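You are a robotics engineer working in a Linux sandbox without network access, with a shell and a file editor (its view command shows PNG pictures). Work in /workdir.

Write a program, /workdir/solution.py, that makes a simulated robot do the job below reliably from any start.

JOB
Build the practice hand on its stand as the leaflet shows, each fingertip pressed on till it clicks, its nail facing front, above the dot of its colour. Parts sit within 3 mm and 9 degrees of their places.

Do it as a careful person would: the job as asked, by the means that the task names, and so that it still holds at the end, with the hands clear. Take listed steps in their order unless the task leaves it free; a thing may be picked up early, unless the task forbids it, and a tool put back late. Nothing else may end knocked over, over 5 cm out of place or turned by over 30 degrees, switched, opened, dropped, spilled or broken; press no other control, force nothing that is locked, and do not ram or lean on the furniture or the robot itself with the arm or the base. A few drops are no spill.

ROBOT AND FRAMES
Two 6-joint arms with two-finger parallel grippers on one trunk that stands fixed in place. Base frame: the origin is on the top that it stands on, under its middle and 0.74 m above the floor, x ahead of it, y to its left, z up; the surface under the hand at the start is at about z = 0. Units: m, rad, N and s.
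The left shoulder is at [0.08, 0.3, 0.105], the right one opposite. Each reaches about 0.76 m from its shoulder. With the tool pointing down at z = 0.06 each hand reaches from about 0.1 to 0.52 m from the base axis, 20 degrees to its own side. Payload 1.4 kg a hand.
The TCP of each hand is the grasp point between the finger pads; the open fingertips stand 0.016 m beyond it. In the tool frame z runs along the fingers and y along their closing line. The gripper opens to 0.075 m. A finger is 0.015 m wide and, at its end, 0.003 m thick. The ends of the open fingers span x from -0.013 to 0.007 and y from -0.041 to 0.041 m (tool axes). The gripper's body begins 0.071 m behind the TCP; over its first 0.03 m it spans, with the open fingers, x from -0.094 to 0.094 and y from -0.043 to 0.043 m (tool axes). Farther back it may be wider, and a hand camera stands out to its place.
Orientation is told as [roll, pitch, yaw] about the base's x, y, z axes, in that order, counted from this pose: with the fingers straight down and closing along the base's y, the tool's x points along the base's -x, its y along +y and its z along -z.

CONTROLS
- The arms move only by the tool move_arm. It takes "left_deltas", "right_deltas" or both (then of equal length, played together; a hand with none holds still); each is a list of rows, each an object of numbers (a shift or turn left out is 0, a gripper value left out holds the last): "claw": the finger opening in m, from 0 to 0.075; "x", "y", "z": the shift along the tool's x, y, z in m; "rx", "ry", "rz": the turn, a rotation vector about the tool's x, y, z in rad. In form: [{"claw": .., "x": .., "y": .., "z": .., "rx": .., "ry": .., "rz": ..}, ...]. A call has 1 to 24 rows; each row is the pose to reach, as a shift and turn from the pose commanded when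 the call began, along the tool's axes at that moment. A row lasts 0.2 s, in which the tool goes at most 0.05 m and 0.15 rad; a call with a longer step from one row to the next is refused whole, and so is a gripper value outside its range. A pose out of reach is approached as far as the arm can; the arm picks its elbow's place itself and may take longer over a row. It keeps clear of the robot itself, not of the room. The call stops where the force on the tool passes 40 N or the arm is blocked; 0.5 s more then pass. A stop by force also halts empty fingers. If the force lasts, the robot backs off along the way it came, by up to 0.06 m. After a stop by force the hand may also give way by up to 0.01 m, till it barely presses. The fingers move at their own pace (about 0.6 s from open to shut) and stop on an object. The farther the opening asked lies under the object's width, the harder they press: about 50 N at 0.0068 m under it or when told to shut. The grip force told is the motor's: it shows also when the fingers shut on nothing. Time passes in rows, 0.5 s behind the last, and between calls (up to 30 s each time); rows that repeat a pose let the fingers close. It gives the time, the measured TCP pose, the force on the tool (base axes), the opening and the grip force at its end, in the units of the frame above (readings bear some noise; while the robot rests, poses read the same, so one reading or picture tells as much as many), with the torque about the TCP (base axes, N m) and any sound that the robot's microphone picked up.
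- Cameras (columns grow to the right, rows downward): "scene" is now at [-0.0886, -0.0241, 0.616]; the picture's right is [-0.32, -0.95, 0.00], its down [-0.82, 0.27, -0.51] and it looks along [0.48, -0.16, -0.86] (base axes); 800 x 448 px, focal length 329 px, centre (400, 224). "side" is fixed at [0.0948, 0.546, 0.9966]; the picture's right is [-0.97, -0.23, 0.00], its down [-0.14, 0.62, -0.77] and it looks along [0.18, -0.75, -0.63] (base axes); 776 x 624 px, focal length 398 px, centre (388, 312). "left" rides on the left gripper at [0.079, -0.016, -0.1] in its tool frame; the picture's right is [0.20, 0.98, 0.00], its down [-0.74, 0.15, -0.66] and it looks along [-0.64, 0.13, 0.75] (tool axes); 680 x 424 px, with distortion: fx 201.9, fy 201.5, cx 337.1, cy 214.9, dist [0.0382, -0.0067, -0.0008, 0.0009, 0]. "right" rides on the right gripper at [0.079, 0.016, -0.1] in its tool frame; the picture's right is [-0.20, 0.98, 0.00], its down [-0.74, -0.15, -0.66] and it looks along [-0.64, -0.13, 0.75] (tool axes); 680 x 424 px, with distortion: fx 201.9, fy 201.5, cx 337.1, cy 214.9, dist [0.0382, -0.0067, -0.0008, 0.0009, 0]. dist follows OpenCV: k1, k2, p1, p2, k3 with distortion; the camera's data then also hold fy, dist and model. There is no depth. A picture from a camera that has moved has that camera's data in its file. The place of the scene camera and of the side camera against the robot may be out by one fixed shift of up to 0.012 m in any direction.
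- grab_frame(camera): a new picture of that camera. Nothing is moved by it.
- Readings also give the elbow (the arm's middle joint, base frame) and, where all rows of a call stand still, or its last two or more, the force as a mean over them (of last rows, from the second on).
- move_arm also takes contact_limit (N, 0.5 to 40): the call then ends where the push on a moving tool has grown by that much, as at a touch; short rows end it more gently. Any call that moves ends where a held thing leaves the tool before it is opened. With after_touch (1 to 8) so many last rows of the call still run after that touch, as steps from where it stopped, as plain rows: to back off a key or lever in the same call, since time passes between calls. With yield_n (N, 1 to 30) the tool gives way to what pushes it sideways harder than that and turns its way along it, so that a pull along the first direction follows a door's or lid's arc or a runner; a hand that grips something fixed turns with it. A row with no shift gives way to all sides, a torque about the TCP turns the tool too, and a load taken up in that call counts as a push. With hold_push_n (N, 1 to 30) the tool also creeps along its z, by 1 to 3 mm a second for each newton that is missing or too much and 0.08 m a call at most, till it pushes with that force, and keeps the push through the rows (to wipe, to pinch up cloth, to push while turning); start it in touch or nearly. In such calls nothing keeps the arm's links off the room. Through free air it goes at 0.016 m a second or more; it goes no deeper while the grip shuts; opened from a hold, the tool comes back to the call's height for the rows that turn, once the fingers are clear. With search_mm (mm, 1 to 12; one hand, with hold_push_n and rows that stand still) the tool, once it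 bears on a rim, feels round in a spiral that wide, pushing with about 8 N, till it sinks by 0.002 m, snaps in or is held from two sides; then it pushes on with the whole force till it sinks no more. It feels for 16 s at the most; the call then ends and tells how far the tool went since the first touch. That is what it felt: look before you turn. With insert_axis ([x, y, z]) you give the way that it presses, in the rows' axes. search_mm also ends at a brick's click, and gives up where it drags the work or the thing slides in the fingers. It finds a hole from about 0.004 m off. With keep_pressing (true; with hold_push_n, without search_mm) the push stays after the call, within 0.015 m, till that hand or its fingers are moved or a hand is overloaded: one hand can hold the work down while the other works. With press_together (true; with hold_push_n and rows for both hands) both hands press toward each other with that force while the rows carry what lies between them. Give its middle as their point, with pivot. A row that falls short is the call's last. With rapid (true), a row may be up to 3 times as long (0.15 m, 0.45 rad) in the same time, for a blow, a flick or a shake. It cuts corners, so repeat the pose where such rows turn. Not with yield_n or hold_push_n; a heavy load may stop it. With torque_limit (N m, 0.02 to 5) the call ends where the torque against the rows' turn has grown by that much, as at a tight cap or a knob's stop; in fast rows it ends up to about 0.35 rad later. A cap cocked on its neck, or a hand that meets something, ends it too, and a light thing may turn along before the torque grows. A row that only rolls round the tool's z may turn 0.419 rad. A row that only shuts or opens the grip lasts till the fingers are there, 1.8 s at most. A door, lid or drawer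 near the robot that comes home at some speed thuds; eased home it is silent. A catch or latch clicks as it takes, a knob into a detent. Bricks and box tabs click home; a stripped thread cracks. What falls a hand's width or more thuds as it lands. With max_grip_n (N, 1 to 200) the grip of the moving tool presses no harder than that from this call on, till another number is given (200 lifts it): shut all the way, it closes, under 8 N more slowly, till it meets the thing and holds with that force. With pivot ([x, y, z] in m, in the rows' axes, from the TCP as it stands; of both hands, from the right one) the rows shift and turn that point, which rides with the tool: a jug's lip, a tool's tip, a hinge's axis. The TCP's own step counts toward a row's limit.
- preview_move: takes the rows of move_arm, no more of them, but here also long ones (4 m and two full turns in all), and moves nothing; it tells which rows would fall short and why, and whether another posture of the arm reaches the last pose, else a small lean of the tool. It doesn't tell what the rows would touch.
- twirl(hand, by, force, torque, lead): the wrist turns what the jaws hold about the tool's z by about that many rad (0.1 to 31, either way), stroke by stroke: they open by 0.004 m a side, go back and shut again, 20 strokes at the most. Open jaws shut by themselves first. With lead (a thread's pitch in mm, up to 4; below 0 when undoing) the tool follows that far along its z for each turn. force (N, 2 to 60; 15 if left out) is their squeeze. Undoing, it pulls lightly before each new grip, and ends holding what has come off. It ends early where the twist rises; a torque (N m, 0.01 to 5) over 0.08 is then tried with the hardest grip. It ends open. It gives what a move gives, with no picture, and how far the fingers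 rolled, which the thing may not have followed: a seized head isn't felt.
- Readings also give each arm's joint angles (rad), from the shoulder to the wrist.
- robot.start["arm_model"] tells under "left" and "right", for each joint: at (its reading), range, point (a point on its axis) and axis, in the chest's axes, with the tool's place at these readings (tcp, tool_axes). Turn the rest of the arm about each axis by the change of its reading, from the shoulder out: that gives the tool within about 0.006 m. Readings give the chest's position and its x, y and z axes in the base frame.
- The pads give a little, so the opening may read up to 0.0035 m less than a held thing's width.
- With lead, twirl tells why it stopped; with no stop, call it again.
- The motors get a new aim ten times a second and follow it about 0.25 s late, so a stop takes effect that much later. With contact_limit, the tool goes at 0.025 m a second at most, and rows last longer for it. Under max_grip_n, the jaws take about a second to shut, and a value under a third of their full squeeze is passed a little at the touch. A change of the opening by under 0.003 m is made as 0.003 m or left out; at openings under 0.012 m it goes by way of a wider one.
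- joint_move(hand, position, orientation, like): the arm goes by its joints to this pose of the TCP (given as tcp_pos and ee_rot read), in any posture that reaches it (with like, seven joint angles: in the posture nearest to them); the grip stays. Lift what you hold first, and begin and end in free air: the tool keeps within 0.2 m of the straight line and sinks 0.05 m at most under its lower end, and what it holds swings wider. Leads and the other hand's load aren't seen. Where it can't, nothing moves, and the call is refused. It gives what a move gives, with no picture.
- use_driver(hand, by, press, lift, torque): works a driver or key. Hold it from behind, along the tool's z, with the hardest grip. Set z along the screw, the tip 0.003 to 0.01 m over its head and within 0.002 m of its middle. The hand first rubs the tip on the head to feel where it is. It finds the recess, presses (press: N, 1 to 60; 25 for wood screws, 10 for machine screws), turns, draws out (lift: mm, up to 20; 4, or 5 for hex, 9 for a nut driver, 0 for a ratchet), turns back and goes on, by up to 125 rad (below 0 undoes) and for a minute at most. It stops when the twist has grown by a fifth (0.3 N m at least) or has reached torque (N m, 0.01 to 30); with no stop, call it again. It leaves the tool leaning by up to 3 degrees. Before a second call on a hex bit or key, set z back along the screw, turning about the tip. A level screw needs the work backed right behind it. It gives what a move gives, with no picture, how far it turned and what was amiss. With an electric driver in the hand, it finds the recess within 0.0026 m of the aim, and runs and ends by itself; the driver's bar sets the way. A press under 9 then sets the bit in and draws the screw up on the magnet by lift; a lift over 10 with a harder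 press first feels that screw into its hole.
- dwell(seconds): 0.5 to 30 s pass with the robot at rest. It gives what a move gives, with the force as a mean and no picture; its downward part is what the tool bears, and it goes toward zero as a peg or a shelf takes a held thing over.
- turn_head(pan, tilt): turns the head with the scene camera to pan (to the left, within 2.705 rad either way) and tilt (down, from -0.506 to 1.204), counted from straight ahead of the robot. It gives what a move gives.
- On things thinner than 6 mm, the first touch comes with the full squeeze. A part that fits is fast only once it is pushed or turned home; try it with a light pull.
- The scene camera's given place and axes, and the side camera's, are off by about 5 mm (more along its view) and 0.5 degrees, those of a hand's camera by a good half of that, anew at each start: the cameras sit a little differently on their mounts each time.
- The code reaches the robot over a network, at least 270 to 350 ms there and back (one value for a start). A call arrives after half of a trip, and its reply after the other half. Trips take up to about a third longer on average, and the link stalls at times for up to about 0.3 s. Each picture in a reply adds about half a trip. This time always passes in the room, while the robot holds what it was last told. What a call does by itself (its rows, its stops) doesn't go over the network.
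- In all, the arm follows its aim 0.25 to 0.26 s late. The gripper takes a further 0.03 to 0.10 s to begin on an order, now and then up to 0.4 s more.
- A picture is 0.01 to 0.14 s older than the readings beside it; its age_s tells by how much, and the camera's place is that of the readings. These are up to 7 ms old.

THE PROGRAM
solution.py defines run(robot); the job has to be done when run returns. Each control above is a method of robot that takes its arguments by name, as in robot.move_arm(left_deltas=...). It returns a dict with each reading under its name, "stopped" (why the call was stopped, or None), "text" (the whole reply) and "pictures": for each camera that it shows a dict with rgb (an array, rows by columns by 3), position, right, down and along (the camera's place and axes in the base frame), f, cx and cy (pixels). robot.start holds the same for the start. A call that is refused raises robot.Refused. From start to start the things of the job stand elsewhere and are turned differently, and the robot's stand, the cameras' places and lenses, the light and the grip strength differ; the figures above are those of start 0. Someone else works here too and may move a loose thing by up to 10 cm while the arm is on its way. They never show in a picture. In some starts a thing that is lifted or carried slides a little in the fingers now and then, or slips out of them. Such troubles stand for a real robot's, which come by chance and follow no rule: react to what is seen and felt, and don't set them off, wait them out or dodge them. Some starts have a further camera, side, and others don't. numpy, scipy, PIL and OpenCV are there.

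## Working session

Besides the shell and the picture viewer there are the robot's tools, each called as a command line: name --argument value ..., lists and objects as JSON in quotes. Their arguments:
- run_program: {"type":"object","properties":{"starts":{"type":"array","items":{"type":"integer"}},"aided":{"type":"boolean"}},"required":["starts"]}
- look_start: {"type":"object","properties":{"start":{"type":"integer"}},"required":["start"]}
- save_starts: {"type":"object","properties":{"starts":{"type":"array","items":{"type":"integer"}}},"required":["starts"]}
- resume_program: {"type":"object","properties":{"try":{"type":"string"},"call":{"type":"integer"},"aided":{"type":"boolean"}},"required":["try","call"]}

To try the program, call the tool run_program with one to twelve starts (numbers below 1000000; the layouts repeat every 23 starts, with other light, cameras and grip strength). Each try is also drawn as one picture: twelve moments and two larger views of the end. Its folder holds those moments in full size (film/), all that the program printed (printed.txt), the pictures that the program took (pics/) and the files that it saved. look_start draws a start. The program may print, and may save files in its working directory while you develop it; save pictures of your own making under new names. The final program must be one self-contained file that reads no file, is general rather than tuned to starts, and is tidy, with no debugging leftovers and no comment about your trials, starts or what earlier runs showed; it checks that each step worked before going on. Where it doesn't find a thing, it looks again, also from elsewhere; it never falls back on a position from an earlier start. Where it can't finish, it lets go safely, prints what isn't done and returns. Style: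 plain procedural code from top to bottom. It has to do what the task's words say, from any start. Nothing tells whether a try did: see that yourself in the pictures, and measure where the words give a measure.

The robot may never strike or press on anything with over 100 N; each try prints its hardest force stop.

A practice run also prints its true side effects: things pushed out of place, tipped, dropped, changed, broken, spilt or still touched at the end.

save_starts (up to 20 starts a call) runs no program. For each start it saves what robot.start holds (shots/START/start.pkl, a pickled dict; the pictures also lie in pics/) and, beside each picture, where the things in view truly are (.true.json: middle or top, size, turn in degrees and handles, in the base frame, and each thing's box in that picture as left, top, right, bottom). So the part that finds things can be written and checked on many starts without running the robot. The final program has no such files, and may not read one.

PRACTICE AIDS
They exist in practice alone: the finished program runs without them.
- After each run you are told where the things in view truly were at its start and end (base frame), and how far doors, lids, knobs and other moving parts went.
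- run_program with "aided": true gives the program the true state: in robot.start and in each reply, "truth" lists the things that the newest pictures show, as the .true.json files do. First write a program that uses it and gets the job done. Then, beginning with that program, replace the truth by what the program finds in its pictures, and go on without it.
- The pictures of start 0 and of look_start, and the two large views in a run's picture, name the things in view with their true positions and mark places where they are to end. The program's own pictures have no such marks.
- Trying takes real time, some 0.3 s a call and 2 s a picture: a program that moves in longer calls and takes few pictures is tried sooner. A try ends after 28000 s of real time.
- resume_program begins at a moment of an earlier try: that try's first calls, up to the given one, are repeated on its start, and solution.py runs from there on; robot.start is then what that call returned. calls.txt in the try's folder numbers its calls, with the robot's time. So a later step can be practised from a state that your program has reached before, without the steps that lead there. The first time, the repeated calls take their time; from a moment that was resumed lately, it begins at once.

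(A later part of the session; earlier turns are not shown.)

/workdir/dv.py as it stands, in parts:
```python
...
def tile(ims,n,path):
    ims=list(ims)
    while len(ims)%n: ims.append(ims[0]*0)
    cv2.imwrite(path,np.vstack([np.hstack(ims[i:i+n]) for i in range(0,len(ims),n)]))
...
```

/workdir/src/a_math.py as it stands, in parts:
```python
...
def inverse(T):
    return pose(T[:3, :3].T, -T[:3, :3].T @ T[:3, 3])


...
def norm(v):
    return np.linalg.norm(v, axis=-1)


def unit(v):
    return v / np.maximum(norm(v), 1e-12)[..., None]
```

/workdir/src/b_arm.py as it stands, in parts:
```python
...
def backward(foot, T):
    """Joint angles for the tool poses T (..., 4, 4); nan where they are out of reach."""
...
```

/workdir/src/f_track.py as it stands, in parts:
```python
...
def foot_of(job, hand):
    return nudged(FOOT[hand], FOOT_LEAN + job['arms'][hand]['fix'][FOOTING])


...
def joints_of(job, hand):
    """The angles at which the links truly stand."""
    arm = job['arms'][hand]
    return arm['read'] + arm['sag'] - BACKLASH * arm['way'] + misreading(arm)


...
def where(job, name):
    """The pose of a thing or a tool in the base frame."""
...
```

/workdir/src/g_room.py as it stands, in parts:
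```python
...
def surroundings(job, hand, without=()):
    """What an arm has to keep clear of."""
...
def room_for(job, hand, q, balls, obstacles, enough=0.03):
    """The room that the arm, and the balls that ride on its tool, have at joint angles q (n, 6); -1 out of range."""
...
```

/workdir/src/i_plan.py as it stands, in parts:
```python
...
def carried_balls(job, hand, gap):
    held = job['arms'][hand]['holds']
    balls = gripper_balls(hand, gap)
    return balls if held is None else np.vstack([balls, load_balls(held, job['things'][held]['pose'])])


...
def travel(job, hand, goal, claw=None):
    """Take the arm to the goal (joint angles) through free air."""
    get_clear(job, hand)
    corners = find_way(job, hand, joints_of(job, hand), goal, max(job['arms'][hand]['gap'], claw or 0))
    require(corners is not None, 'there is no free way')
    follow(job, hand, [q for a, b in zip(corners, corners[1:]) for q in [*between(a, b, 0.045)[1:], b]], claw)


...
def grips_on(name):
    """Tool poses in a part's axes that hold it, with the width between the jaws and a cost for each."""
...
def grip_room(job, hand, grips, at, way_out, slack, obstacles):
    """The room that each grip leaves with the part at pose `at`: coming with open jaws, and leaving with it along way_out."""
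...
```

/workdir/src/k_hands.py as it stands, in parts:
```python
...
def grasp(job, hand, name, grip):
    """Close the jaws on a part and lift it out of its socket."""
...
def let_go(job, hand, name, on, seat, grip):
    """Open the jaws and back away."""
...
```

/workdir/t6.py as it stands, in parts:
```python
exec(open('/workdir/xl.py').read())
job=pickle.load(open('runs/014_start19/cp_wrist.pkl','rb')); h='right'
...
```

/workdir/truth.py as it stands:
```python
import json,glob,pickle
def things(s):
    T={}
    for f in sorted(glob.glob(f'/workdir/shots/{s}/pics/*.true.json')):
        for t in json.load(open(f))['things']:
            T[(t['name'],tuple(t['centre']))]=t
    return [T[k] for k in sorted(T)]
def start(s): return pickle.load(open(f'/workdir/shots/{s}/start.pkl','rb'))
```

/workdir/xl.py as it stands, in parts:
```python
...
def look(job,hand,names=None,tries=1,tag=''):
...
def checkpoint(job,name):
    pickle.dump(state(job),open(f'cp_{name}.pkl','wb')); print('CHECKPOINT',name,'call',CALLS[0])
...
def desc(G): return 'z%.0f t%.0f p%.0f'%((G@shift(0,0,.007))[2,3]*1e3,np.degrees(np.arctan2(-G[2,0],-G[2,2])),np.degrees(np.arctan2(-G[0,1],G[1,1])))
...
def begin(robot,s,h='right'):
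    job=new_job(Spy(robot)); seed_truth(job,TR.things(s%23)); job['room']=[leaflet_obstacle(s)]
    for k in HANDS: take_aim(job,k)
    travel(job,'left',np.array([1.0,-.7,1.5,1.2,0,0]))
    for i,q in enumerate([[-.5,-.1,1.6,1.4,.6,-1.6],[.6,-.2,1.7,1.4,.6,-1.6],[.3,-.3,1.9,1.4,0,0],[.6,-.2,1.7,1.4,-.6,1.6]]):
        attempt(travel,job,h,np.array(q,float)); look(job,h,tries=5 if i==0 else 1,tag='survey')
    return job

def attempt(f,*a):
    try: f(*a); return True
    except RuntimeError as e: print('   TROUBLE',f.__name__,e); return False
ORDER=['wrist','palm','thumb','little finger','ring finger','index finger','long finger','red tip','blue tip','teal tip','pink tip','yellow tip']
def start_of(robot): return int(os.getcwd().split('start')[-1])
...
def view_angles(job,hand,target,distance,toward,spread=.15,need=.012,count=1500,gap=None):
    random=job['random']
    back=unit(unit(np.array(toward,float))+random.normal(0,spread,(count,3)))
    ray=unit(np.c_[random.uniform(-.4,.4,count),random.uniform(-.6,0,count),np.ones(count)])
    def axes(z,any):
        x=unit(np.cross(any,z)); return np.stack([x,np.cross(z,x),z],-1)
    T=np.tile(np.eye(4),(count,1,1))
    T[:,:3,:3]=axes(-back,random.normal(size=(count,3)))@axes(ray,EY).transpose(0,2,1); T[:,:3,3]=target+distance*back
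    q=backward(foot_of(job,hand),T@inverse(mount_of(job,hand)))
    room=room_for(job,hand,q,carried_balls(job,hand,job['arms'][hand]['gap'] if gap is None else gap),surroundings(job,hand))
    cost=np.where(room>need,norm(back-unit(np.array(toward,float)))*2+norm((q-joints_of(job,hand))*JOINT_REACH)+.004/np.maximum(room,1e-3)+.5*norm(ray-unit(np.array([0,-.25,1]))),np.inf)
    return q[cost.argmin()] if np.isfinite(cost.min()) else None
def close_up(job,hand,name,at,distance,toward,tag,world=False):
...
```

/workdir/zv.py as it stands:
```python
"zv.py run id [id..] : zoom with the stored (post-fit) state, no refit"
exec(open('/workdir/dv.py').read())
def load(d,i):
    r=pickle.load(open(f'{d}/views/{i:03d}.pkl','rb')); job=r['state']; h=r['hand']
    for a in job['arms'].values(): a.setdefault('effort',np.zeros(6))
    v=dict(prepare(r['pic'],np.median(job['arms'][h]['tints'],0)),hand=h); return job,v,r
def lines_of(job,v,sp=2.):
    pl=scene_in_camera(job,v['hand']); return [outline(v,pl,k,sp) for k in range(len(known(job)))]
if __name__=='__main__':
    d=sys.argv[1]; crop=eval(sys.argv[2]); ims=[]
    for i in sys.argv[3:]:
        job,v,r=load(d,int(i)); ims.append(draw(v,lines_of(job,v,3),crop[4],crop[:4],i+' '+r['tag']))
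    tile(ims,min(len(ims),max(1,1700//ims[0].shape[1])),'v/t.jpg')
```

View /workdir/v/t.jpg

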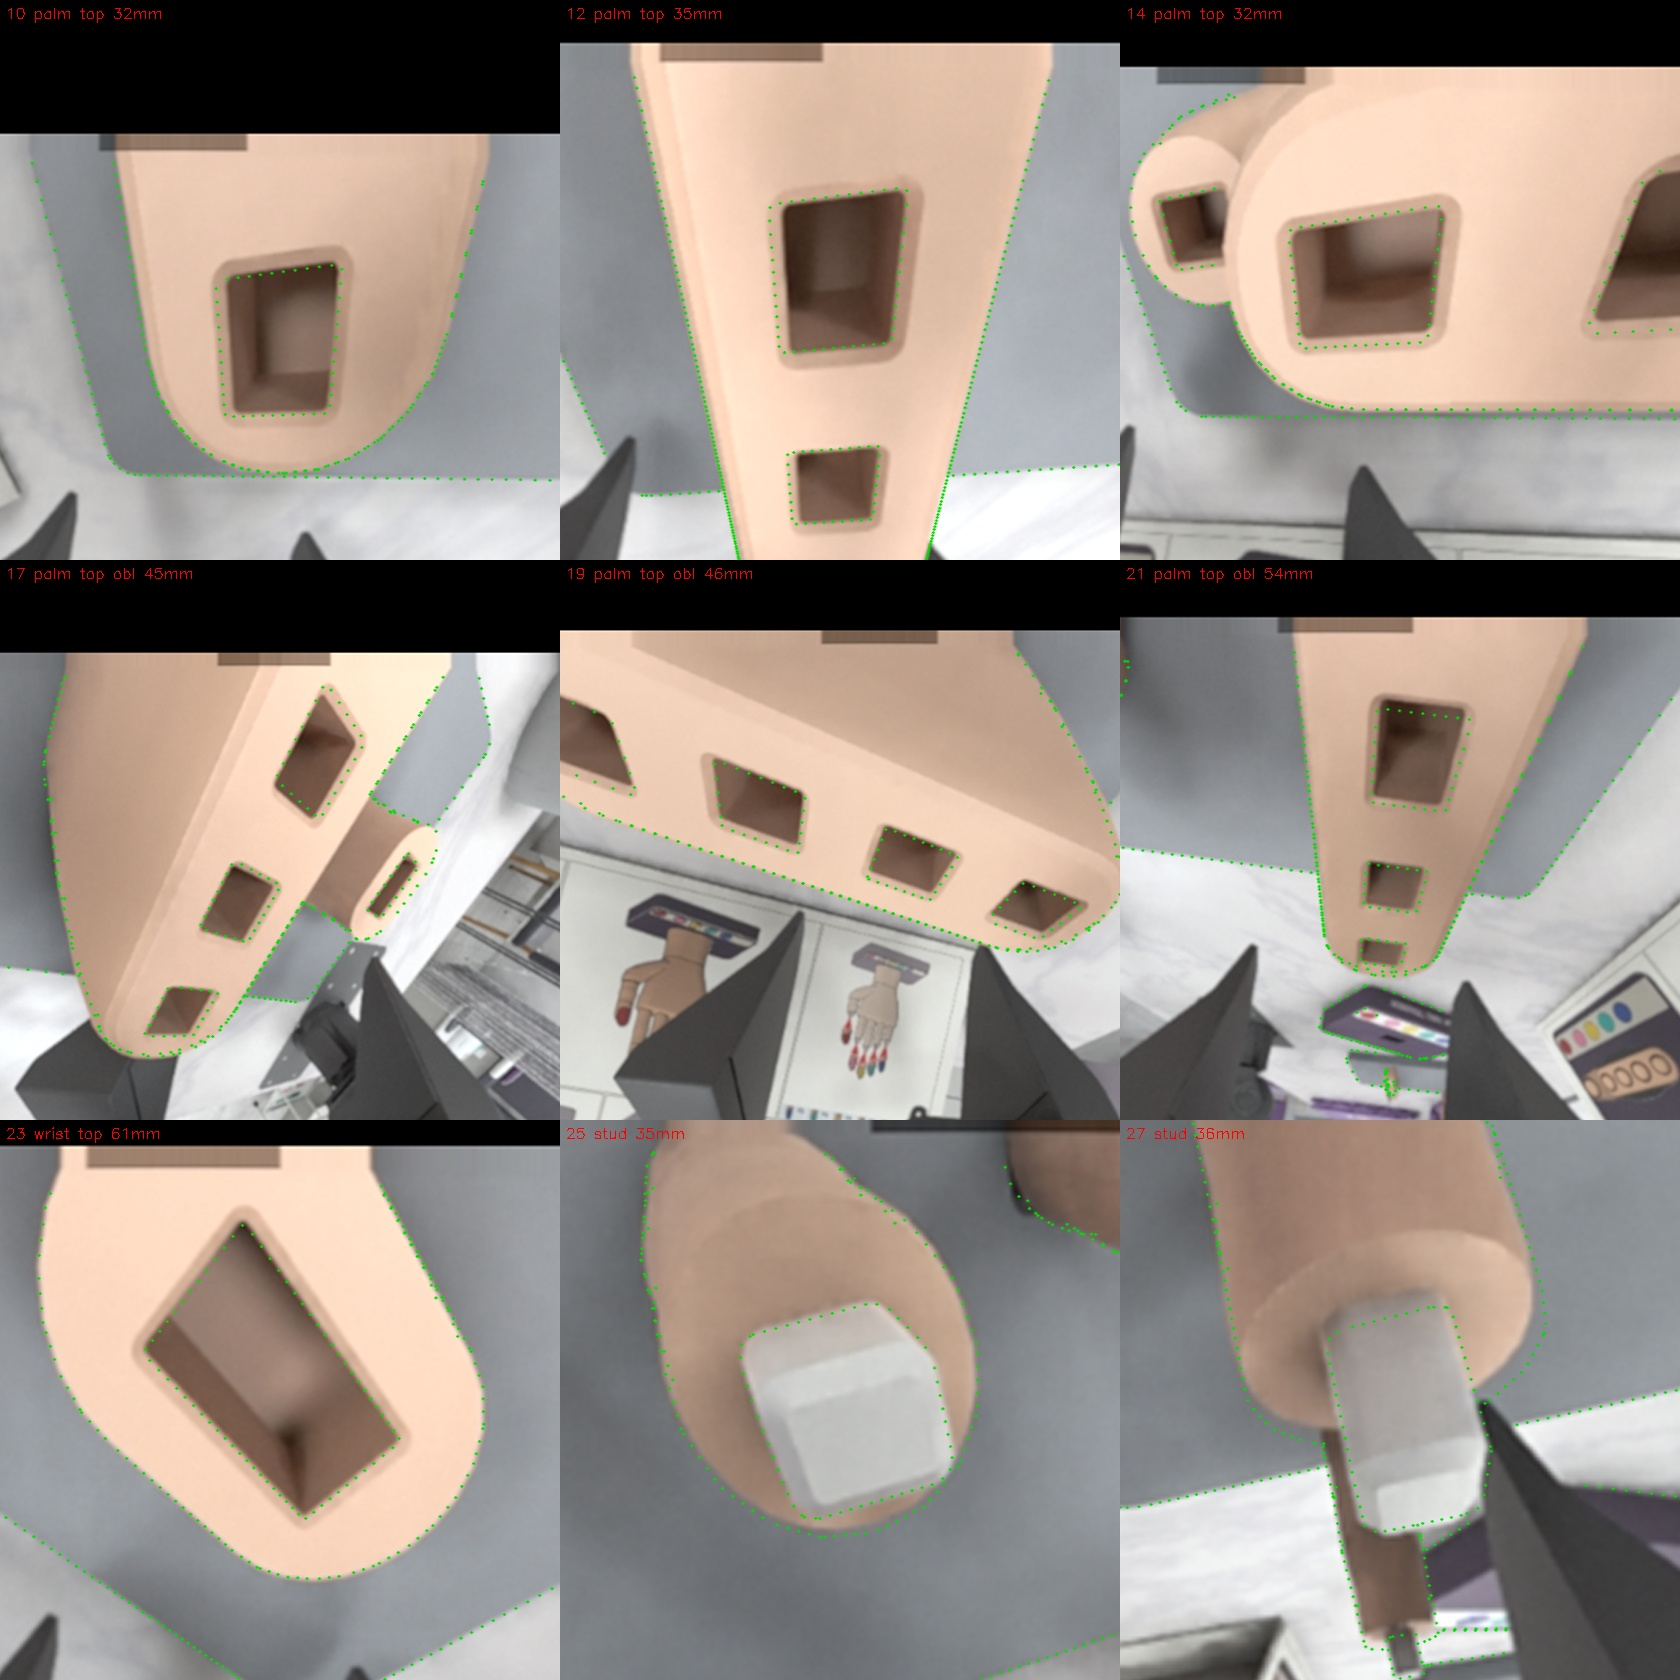

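```bash
cd /workdir && sed -i 's/random.uniform(-.6,0,count)/random.uniform(-.35,0.05,count)/' xl.py && cat > solution.py <<'EOF'
exec(open('/workdir/xl.py').read())
OTHER_HAND=np.array([(0,0,5,14),(-8,0,-15,24),(-25,0,-45,42),(-44,0,-85,66),(-44,0,-150,45),(85,0,-113,40),(25,0,-128,25)])*MM
def show(job,h,n,point,down):
    r=job['random']; N=3000; z=-unit(unit(np.array(down,float))+r.normal(0,.15,(N,3))); x=unit(np.cross(r.normal(size=(N,3)),z))
    T=np.tile(np.eye(4),(N,1,1)); T[:,:3,:3]=np.stack([x,np.cross(z,x),z],-1); T[:,:3,3]=point+r.normal(0,.015,(N,3))
    q=backward(foot_of(job,h),T@inverse(job['things'][n]['pose'])); room=room_for(job,h,q,carried_balls(job,h,.02),surroundings(job,h))
    c=np.where(room>.02,norm((q-joints_of(job,h))*JOINT_REACH),np.inf); print('show',n,c.min()); travel(job,h,q[c.argmin()])
def scan(job,h,n,z,dist):
    o=HANDS[1-HANDS.index(h)]; on,S=STORES[n]; home=joints_of(job,o)
    g=grips_on(n); r1,e1,q1=grip_room(job,h,g,where(job,n),EZ*.03,.005,surroundings(job,h,[n])); k=np.where((r1>.003)&(e1>.15),g['cost'],99).argmin()
    grip=dict(tool=g['tool'][k],width=g['width'][k],slack=.005,leeway=.003); print(n,desc(grip['tool']))
    grasp(job,h,n,grip); show(job,h,n,np.array([.27,-.02*SIDE[o],.24]),(0,SIDE[o],-.3)); look(job,h,tag='held')
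    for d in((0,0,-1),(1,0,-.5),(-1,0,-.5),(0,1,-.5),(0,-1,-.5),(1,1,-1),(-1,-1,-1),(1,0,0),(-1,0,0),(0,1,0),(0,-1,0)): close_up(job,o,n,(0,0,z),dist,d,n+str(d))
    travel(job,o,home)
    if attempt(insert,job,h,n,on,S): let_go(job,h,n,on,S,grip)
    checkpoint(job,n.split()[0])
def run(robot):
    s=start_of(robot); h='right'; job=begin(robot,s)
    travel(job,h,np.array([-.3,-.3,1.6,1.4,0,0]))
    for i,q in enumerate([[-.6,-.2,1.7,1.4,-.6,1.6],[-.3,-.3,1.9,1.4,0,0],[-.6,-.2,1.7,1.4,.6,-1.6],[-1,-.2,1.7,1.4,0,0]]):
        attempt(travel,job,'left',np.array(q,float)); look(job,'left',tries=5 if i==0 else 1,tag='survey')
    travel(job,'left',np.array([0,-.5,1.5,1.2,0,0]))
    if s==19:
        for n in('pink tip','red tip'):
            for d in ((0,0,1),(0,-1,.6),(1,0,.6),(0,1,.6),(-1,0,.6)): close_up(job,h,n,(0,0,20),.055,d,n)
        close_up(job,h,'stand',(0,8,0),.08,(0,0,1),'stand')
        scan(job,h,'yellow tip',5,.05)
    elif s==42:
        scan(job,h,'ring finger',-6,.045)
    else:
        scan(job,'left','palm',-8,.06)
        scan(job,'left','wrist',-8,.06)
EOF
```

```text
(no output)
```

run_program --starts '[19,42,65]'

```text
start 19: the program ran to its end; ended at 341 s after 130 calls; force stops 0; side effects: none; picture: runs/020_start19/film.png
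truly, at the start (base frame, m): hand stand middle [0.269, -0.214, 0.012], turned 143.0 degrees; practice little finger middle [0.355, -0.475, 0.033], turned -90.0 degrees; wrist piece middle [0.178, 0.144, 0.033], turned -98.0 degrees; palm piece middle [0.282, 0.128, 0.055], turned -98.0 degrees; practice finger middle [0.355, -0.397, 0.041], turned -90.0 degrees; practice long finger middle [0.355, -0.514, 0.047], turned -90.0 degrees; practice finger middle [0.355, -0.553, 0.041], turned -90.0 degrees; practice thumb middle [0.441, -0.42, 0.027], turned 160.0 degrees; blue fingertip middle [0.255, -0.436, 0.034], turned -90.0 degrees; yellow fingertip middle [0.255, -0.397, 0.034], turned -90.0 degrees; pink fingertip middle [0.255, -0.514, 0.034], turned -90.0 degrees; red fingertip middle [0.255, -0.475, 0.034], turned -90.0 degrees; finger holder middle [0.305, -0.475, 0.012], turned -90.0 degrees; palm holder middle [0.233, 0.136, 0.01], turned -98.0 degrees; practice hand leaflet middle [0.513, 0.013, 0.133], turned -93.0 degrees; purple t-shirt middle [0.449, -0.806, 0.046], its own corners (two of the hem, then the upper outer ends) [[0.547, -0.849, 0.002], [0.515, -0.83, 0.002], [0.545, -0.767, 0.031], [0.544, -0.78, 0.004]], the middle of its top edge [0.39, -0.785, 0.079], 12% lying open
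truly, at the end (base frame, m): hand stand middle [0.269, -0.214, 0.012], turned 143.0 degrees; practice little finger middle [0.355, -0.475, 0.033], turned -90.0 degrees; wrist piece middle [0.178, 0.144, 0.033], turned -98.0 degrees; palm piece middle [0.282, 0.128, 0.055], turned -98.0 degrees; practice finger middle [0.355, -0.397, 0.041], turned -90.0 degrees; practice long finger middle [0.355, -0.514, 0.047], turned -90.0 degrees; practice finger middle [0.355, -0.553, 0.041], turned -90.0 degrees; practice thumb middle [0.441, -0.42, 0.027], turned 160.0 degrees; blue fingertip middle [0.255, -0.436, 0.034], turned -90.0 degrees; yellow fingertip middle [0.254, -0.397, 0.034], turned -89.0 degrees; pink fingertip middle [0.255, -0.514, 0.034], turned -90.0 degrees; red fingertip middle [0.255, -0.475, 0.034], turned -90.0 degrees; finger holder middle [0.305, -0.475, 0.012], turned -90.0 degrees; palm holder middle [0.233, 0.136, 0.01], turned -98.0 degrees; buffer block middle [0.658, -0.55, 0.023], turned -110.0 degrees
76 pint 76 yelw 76 blut 64 
no view red tip 0.055
no view red tip 0.095
  look 14 pre finr 85 redi 59 pint 74 yelw 74 blut 69 
no view red tip 0.055
  look 15 pre finr 89 lonf 63 rinf 75 lite 41 redi 70 pint 76 blut 42 
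  look 16 red tip finr 72 redi 47 pint 71 blut 14 
no view stand 0.12
yellow tip z17 t10 p-0
  look 17 grasp finr 92 thu 58 ind 69 lonf 64 lite 59 redi 27 pint 40 yelw 69 blut 49 
  look 18 grasp finr 90 thu 48 ind 59 lite 60 redi 38 pint 35 yelw 70 blut 35 
    trim 1 -0.1 -0.6 0.5 1.5 0.1 -0.7
  look 19 grasp finr 92 thu 59 ind 60 lite 58 redi 42 pint 47 yelw 55 blut 41 
    trim 1 -0.7 0.2 0.1 -0.2 6.3 1.6
  look 20 grasp finr 95 thu 66 ind 63 lite 59 redi 34 yelw 64 blut 27 | 0.6 -0.2 0.3 -14.8 -7.0 11.6
  look 21 grasp finr 92 thu 55 ind 61 lite 56 redi 41 yelw 71 blut 21 | -0.1 0.1 -0.1 -2.5 0.0 2.9
show yellow tip 0.43480144898979284
  look 22 held palh 81 wri 79 pal 80 yelw 68 | -0.1 -0.0 0.1 -4.7 0.0 -0.2
  look 23 pre yelw 38 
no view yellow tip(0, 0, -1) 0.05
no view yellow tip(1, 0, -0.5) 0.09
  look 24 pre sta 88 finr 82 ind 66 lonf 35 lite 61 redi 31 pint 30 yelw 47 blut 42 
  look 25 yellow tip(-1, 0, -0.5) sta 89 finr 74 ind 55 lonf 18 rinf 53 lite 53 yelw 33 blut 42 
  look 26 pre sta 95 yelw 35 
  look 27 yellow tip(0, 1, -0.5) sta 77 yelw 32 
  look 28 pre yelw 36 
  look 29 yellow tip(0, -1, -0.5) yelw 26 
  look 30 pre yelw 35 
  look 31 yellow tip(1, 1, -1) yelw 30 
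  look 32 pre sta 83 thu 61 ind 73 yelw 26 
  look 33 yellow tip(-1, -1, -1) sta 83 thu 60 yelw 17 
no view yellow tip(1, 0, 0) 0.09
  look 34 pre sta 80 finr 47 thu 32 ind 0 yelw 51 
  look 35 yellow tip(-1, 0, 0) sta 74 thu 56 yelw 40 
  look 36 pre sta 93 finr 92 yelw 22 blut 51 
  look 37 yellow tip(0, 1, 0) sta 93 yelw 25 
  look 38 pre pal 72 yelw 27 
  look 39 yellow tip(0, -1, 0) yelw 17 
  look 40 insert finr 93 thu 58 ind 65 lite 61 redi 29 yelw 65 blut 20 | -0.0 -0.1 -0.1 -2.5 0.3 1.5
  look 41 land finr 94 thu 65 ind 64 lite 58 redi 38 yelw 68 blut 17 | -0.0 -0.0 -0.0 -1.2 0.2 0.4
    trim 2 -0.1 -0.1 -0.2 -18.9 11.8 9.9
  look 42 land finr 94 thu 61 ind 59 lite 62 redi 42 yelw 66 blut 19 | 0.0 -0.0 0.0 -1.5 0.8 0.7
    trim 0 0.3 0.3 0.9 -15.6 9.1 10.9
   land 0.0 0.0 : -0.8 -0.8 -4.5 -35.6 19.5 14.1 F -2 1 -1 gap 14.5
   push -2.0 2N : -0.6 -0.7 0.7 -11.3 4.6 12.8 F 2 -2 10 gap 14.3
  look 43 let_go finr 93 thu 58 ind 68 lite 61 redi 34 pint 31 yelw 71 blut 25 
  RESULT yellow tip 0.0 -0.8 0.0 5.3 -9.5 -4.0 call 130
CHECKPOINT yellow call 130

start 42: the program crashed; ended at 213 s after 87 calls; force stops 0; side effects: ph index is still touched; picture: runs/020_start42/film.png
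truly, at the start (base frame, m): hand stand middle [0.269, -0.214, 0.012], turned 143.0 degrees; practice little finger middle [0.355, -0.475, 0.033], turned -90.0 degrees; wrist piece middle [0.178, 0.144, 0.033], turned -98.0 degrees; palm piece middle [0.282, 0.128, 0.055], turned -98.0 degrees; practice finger middle [0.355, -0.397, 0.041], turned -90.0 degrees; practice long finger middle [0.355, -0.514, 0.047], turned -90.0 degrees; practice finger middle [0.355, -0.553, 0.041], turned -90.0 degrees; practice thumb middle [0.441, -0.42, 0.027], turned 160.0 degrees; blue fingertip middle [0.255, -0.436, 0.034], turned -90.0 degrees; teal fingertip middle [0.255, -0.553, 0.034], turned -90.0 degrees; yellow fingertip middle [0.255, -0.397, 0.034], turned -90.0 degrees; pink fingertip middle [0.255, -0.514, 0.034], turned -90.0 degrees; red fingertip middle [0.255, -0.475, 0.034], turned -90.0 degrees; finger holder middle [0.305, -0.475, 0.012], turned -90.0 degrees; palm holder middle [0.233, 0.136, 0.01], turned -98.0 degrees; practice hand leaflet middle [0.513, 0.013, 0.133], turned -93.0 degrees
truly, at the end (base frame, m): hand stand middle [0.269, -0.214, 0.012], turned 143.0 degrees; practice little finger middle [0.355, -0.475, 0.033], turned -90.0 degrees; wrist piece middle [0.178, 0.144, 0.033], turned -98.0 degrees; palm piece middle [0.282, 0.128, 0.055], turned -98.0 degrees; practice finger middle [0.355, -0.397, 0.041], turned -90.0 degrees; practice long finger middle [0.355, -0.514, 0.047], turned -90.0 degrees; practice finger middle [0.292, -0.054, 0.251], turned -9.0 degrees; practice thumb middle [0.441, -0.42, 0.027], turned 160.0 degrees; blue fingertip middle [0.255, -0.436, 0.034], turned -90.0 degrees; teal fingertip middle [0.255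, -0.553, 0.034], turned -90.0 degrees; yellow fingertip middle [0.255, -0.397, 0.034], turned -90.0 degrees; pink fingertip middle [0.255, -0.514, 0.034], turned -90.0 degrees; red fingertip middle [0.255, -0.475, 0.034], turned -90.0 degrees; palm holder middle [0.233, 0.136, 0.01], turned -98.0 degrees; practice hand leaflet middle [0.513, 0.013, 0.133], turned -93.0 degrees
palh 98 pal 73 thu 70 ind 68 lonf 73 rinf 71 lite 60 redi 78 pint 73 yelw 77 blut 79 
  look 4 survey sta 67 palh 77 wri 75 pal 81 
  look 5 survey palh 94 pal 83 
  look 6 survey sta 80 palh 65 wri 83 pal 73 
  look 7 survey sta 88 palh 52 wri 65 pal 79 
  look 8 survey sta 78 palh 82 wri 86 pal 76 
ring finger z27 t10 p-0
  look 9 grasp finr 75 lonf 69 rinf 61 lite 67 redi 49 pint 70 blut 60 
  look 10 grasp finr 81 lonf 70 rinf 56 lite 61 redi 51 pint 71 blut 63 
    trim 2 0.6 0.7 -0.2 15.4 -4.8 -4.8
  look 11 grasp finr 84 lonf 70 rinf 47 lite 62 redi 53 pint 71 
    trim 1 -0.7 -0.2 0.8 6.9 -1.1 -4.4
  look 12 grasp finr 85 lonf 71 rinf 48 lite 67 redi 51 pint 66 | 0.1 -0.8 -0.3 2.4 -7.5 0.3
  look 13 grasp finr 82 lonf 66 rinf 51 lite 56 redi 51 pint 71 | -0.1 -0.0 -0.2 -1.8 2.0 -1.3
show ring finger 0.5435823519137307
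  look 14 held sta 91 palh 86 wri 79 pal 75 rinf 55 | 0.7 -0.2 -0.0 -4.4 -13.2 -5.7
  look 15 pre lonf 47 rinf 67 pint 32 
  look 16 ring finger(0, 0, -1) rinf 23 
  look 17 pre rinf 26 
  look 18 ring finger(1, 0, -0.5) rinf 22 
  look 19 pre sta 88 finr 92 thu 53 ind 72 rinf 26 lite 59 
  look 20 ring finger(-1, 0, -0.5) sta 88 thu 59 rinf 4 
   TROUBLE travel there is no free way
  look 21 pre rinf 1 
  look 22 ring finger(0, -1, -0.5) rinf 12 
  look 23 pre rinf 13 
  look 24 ring finger(1, 1, -1) rinf 16 
  look 25 pre rinf 17 
  look 26 ring finger(-1, -1, -1) rinf 13 
no view ring finger(1, 0, 0) 0.08499999999999999
  look 27 pre sta 88 wri 72 rinf 12 
  look 28 ring finger(-1, 0, 0) sta 34 palh 73 wri 69 rinf 4 
  look 29 pre sta 88 finr 90 rinf 27 yelw 42 blut 43 
  look 30 ring finger(0, 1, 0) sta 91 finr 80 ind 71 rinf 23 lite 52 redi 32 pint 32 yelw 47 blut 35 
   TROUBLE travel there is no free way
Traceback (most recent call last):
  File "solution.py", line 29, in run
    scan(job,h,'ring finger',-6,.045)
    ~~~~^^^^^^^^^^^^^^^^^^^^^^^^^^^^^
  File "solution.py", line 14, in scan
    travel(job,o,home)
    ~~~~~~^^^^^^^^^^^^
  File "/workdir/src/i_plan.py", line 88, in travel
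    require(corners is not None, 'there is no free way')
    ~~~~~~~^^^^^^^^^^^^^^^^^^^^^^^^^^^^^^^^^^^^^^^^^^^^^
  File "/workdir/src/h_move.py", line 14, in require
    raise RuntimeError(trouble)
RuntimeError: there is no free way

start 65: the program ran to its end; ended at 541 s after 256 calls; force stops 0; side effects: none; picture: runs/020_start65/film.png
truly, at the start (base frame, m): hand stand middle [0.269, -0.214, 0.012], turned 143.0 degrees; practice little finger middle [0.355, -0.475, 0.033], turned -90.0 degrees; wrist piece middle [0.178, 0.144, 0.033], turned -98.0 degrees; palm piece middle [0.282, 0.128, 0.055], turned -98.0 degrees; practice finger middle [0.355, -0.397, 0.041], turned -90.0 degrees; practice long finger middle [0.355, -0.514, 0.047], turned -90.0 degrees; practice finger middle [0.355, -0.553, 0.041], turned -90.0 degrees; practice thumb middle [0.441, -0.42, 0.027], turned 160.0 degrees; blue fingertip middle [0.255, -0.436, 0.034], turned -90.0 degrees; teal fingertip middle [0.255, -0.553, 0.034], turned -90.0 degrees; yellow fingertip middle [0.255, -0.397, 0.034], turned -90.0 degrees; pink fingertip middle [0.255, -0.514, 0.034], turned -90.0 degrees; red fingertip middle [0.255, -0.475, 0.034], turned -90.0 degrees; finger holder middle [0.305, -0.475, 0.012], turned -90.0 degrees; palm holder middle [0.233, 0.136, 0.01], turned -98.0 degrees; practice hand leaflet middle [0.513, 0.013, 0.133], turned -93.0 degrees
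truly, at the end (base frame, m): hand stand middle [0.269, -0.214, 0.012], turned 143.0 degrees; practice little finger middle [0.355, -0.475, 0.033], turned -90.0 degrees; wrist piece middle [0.178, 0.145, 0.033], turned -99.0 degrees; palm piece middle [0.223, 0.19, 0.036], turned -172.0 degrees; practice finger middle [0.355, -0.397, 0.041], turned -90.0 degrees; practice long finger middle [0.355, -0.514, 0.047], turned -90.0 degrees; practice finger middle [0.355, -0.553, 0.041], turned -90.0 degrees; practice thumb middle [0.441, -0.42, 0.027], turned 160.0 degrees; blue fingertip middle [0.255, -0.436, 0.034], turned -90.0 degrees; teal fingertip middle [0.255, -0.553, 0.034], turned -90.0 degrees; yellow fingertip middle [0.255, -0.397, 0.034], turned -90.0 degrees; pink fingertip middle [0.255, -0.514, 0.034], turned -90.0 degrees; red fingertip middle [0.255, -0.475, 0.034], turned -90.0 degrees; palm holder middle [0.233, 0.136, 0.01], turned -98.0 degrees; finger holder middle [0.305, -0.475, 0.012], turned -90.0 degrees; practice hand leaflet middle [0.513, 0.013, 0.133], turned -93.0 degrees
: 1.0 0.9 0.3 -7.3 3.2 20.2 F -2 2 1 gap 28.9
  look 50 land sta 78 palh 96 wri 81 pal 71 | 0.0 0.0 -0.0 -0.0 -0.1 -0.0
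    trim 1 0.2 0.0 -0.3 -9.7 13.3 4.1
  look 51 land sta 78 palh 96 wri 81 pal 71 | 0.0 0.0 -0.0 0.0 -0.1 -0.0
    trim 0 0.1 -0.1 0.4 -7.9 12.2 4.5
   land -1.6 0.6 : -1.7 0.3 0.6 -8.4 12.8 3.7 F -2 2 0 gap 28.9
  look 52 land sta 75 palh 93 wri 79 pal 71 | 0.0 0.0 -0.0 -0.0 -0.1 0.0
    trim 2 -0.3 0.3 0.5 -18.6 -2.3 -9.4
  look 53 land sta 71 palh 96 wri 80 pal 71 | 0.0 0.0 -0.0 -0.0 -0.2 0.0
    trim 4 0.4 -0.0 0.1 -17.8 -0.4 -9.0
   land 0.8 -1.6 : 0.6 -1.6 0.8 -16.4 0.2 -7.9 F -1 1 1 gap 28.9
  look 54 land sta 79 palh 97 wri 82 pal 72 | 0.0 0.0 0.0 0.0 -0.2 -0.0
    trim 2 -0.5 0.1 0.4 -6.6 5.5 1.3
  look 55 land sta 81 palh 90 wri 81 pal 71 | 0.0 0.0 -0.0 0.0 -0.2 -0.0
    trim 0 -0.2 -0.1 1.1 -4.6 3.5 0.4
   land 0.6 1.8 : -0.0 1.2 0.5 -7.1 6.0 0.3 F -2 2 -0 gap 28.9
   TROUBLE insert it does not go in
CHECKPOINT palm call 205
wrist z26 t10 p-0
  look 56 grasp sta 85 palh 73 wri 56 pal 1 | -0.0 0.0 0.0 0.0 -0.0 0.0
  look 57 grasp palh 68 wri 77 pal 5 | -0.0 -0.0 0.0 0.0 -0.0 0.0
    trim 1 -0.1 -0.4 -1.4 -5.2 -6.1 5.7
  look 58 grasp palh 69 wri 56 pal 6 | 0.0 0.0 -0.0 -0.0 0.0 0.0
    trim 3 -0.5 0.3 -1.5 -2.5 -9.9 5.5
  look 59 grasp palh 70 wri 76 pal 6 | -0.0 1.1 -0.0 27.1 0.0 25.9
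  look 60 grasp palh 77 wri 76 pal 7 | -0.2 0.1 0.1 4.2 3.2 4.3
show wrist 0.18983802415488946
  look 61 held sta 91 finr 95 wri 66 pal 9 ind 66 yelw 38 | -0.1 0.0 0.0 1.1 1.7 1.0
   TROUBLE travel there is no free way
  look 62 pre palh 79 pal 3 
  look 63 wrist(1, 0, -0.5) palh 80 pal 1 
no view wrist(-1, 0, -0.5) 0.1
no view wrist(0, 1, -0.5) 0.1
no view wrist(0, -1, -0.5) 0.1
no view wrist(1, 1, -1) 0.1
no view wrist(-1, -1, -1) 0.1
  look 64 pre palh 92 pal 6 
  look 65 wrist(1, 0, 0) pal 1 
no view wrist(-1, 0, 0) 0.1
no view wrist(0, 1, 0) 0.1
no view wrist(0, -1, 0) 0.1
  look 66 insert palh 76 wri 77 pal 5 | -0.1 0.1 0.1 2.9 1.2 0.6
  look 67 land palh 80 wri 75 pal 6 | -0.1 0.0 0.0 1.5 0.6 0.1
    trim 4 0.8 -0.5 0.4 -18.4 20.0 8.4
  look 68 land palh 78 wri 74 pal 6 | -0.1 0.0 0.0 1.1 0.7 0.1
    trim 4 0.2 0.1 -0.1 3.2 0.6 10.8
   land 0.0 0.0 : -1.0 -0.2 -3.2 -9.6 11.8 12.3 F -2 0 -2 gap 36.6
   push 7.8 2N : -1.3 -0.1 5.4 -5.5 7.6 11.3 F 0 -2 2 gap 36.6
   push 0.4 2N : -1.3 -0.1 0.7 -3.6 5.7 11.5 F -1 -1 6 gap 36.6
  look 69 let_go palh 75 wri 81 pal 2 
  RESULT wrist -0.1 -0.0 -0.1 13.9 -6.3 12.8 call 256
CHECKPOINT wrist call 256
```

```bash
cd /workdir && export OMP_NUM_THREADS=1 OPENBLAS_NUM_THREADS=1; python3 cv.py runs/020_start42 s420 "'ring finger',(0,0,-6),18" 15 16 18 20 22 24 26 30 runs/020_start19 "'yellow tip',(0,0,12),26" 25 27 29 31 33 35 37 39
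```

```text
(no output)
```

View /workdir/v/t.jpg

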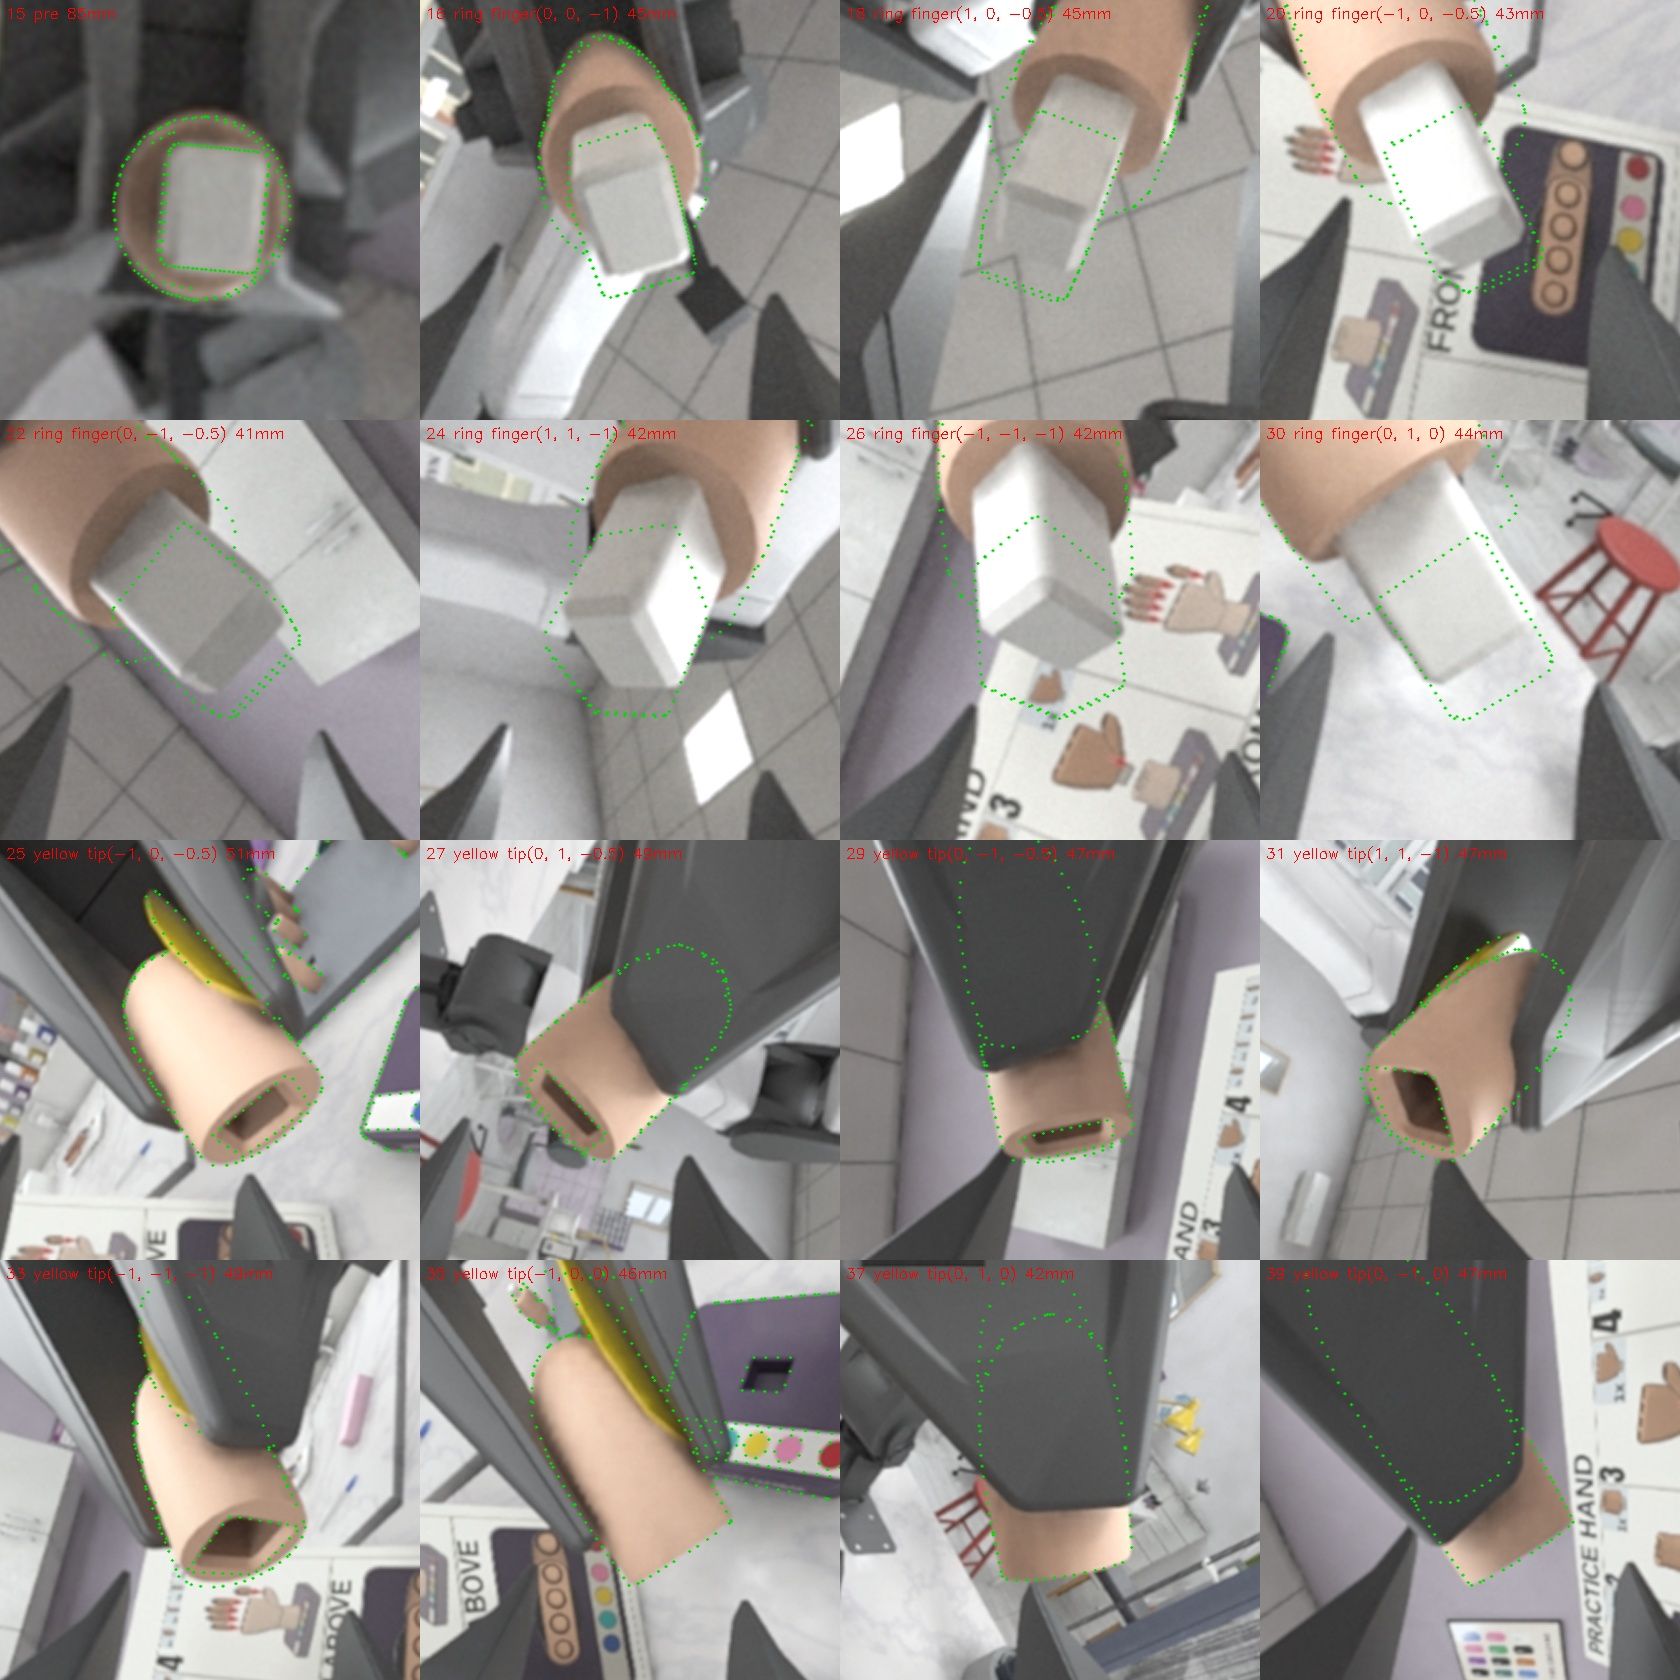

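```bash
cd /workdir && export OMP_NUM_THREADS=1 OPENBLAS_NUM_THREADS=1; grep -E "look .* (palm\(|pre|wrist\()" runs/020_start65/printed.txt | cut -c1-70 | head -30; python3 cv.py runs/020_start65 s420 "'palm',(0,0,-6),36" 16 18 20 22 24 26 28 31 runs/020_start19 "'pink tip',(0,0,18),26" 10 12 13 "'red tip',(0,0,18),26" 16
```

```text
  look 15 pre pal 53 
  look 16 palm(0, 0, -1) pal 38 
  look 17 pre palh 74 wri 71 pal 29 
  look 18 palm(1, 0, -0.5) palh 92 wri 81 pal 17 
  look 19 pre palh 77 wri 78 pal 36 
  look 20 palm(0, 1, -0.5) palh 70 wri 65 pal 19 
  look 21 pre palh 89 pal 25 
  look 22 palm(0, -1, -0.5) pal 18 
  look 23 pre palh 77 wri 81 pal 28 
  look 24 palm(1, 1, -1) palh 89 wri 83 pal 11 
  look 25 pre pal 34 
  look 26 palm(-1, -1, -1) pal 2 
  look 27 pre palh 81 wri 82 pal 8 
  look 28 palm(1, 0, 0) palh 74 wri 83 pal 6 
  look 29 pre pal 29 
  look 30 palm(0, -1, 0) pal 1 
  look 62 pre palh 79 pal 3 
  look 63 wrist(1, 0, -0.5) palh 80 pal 1 
  look 64 pre palh 92 pal 6 
  look 65 wrist(1, 0, 0) pal 1 
```

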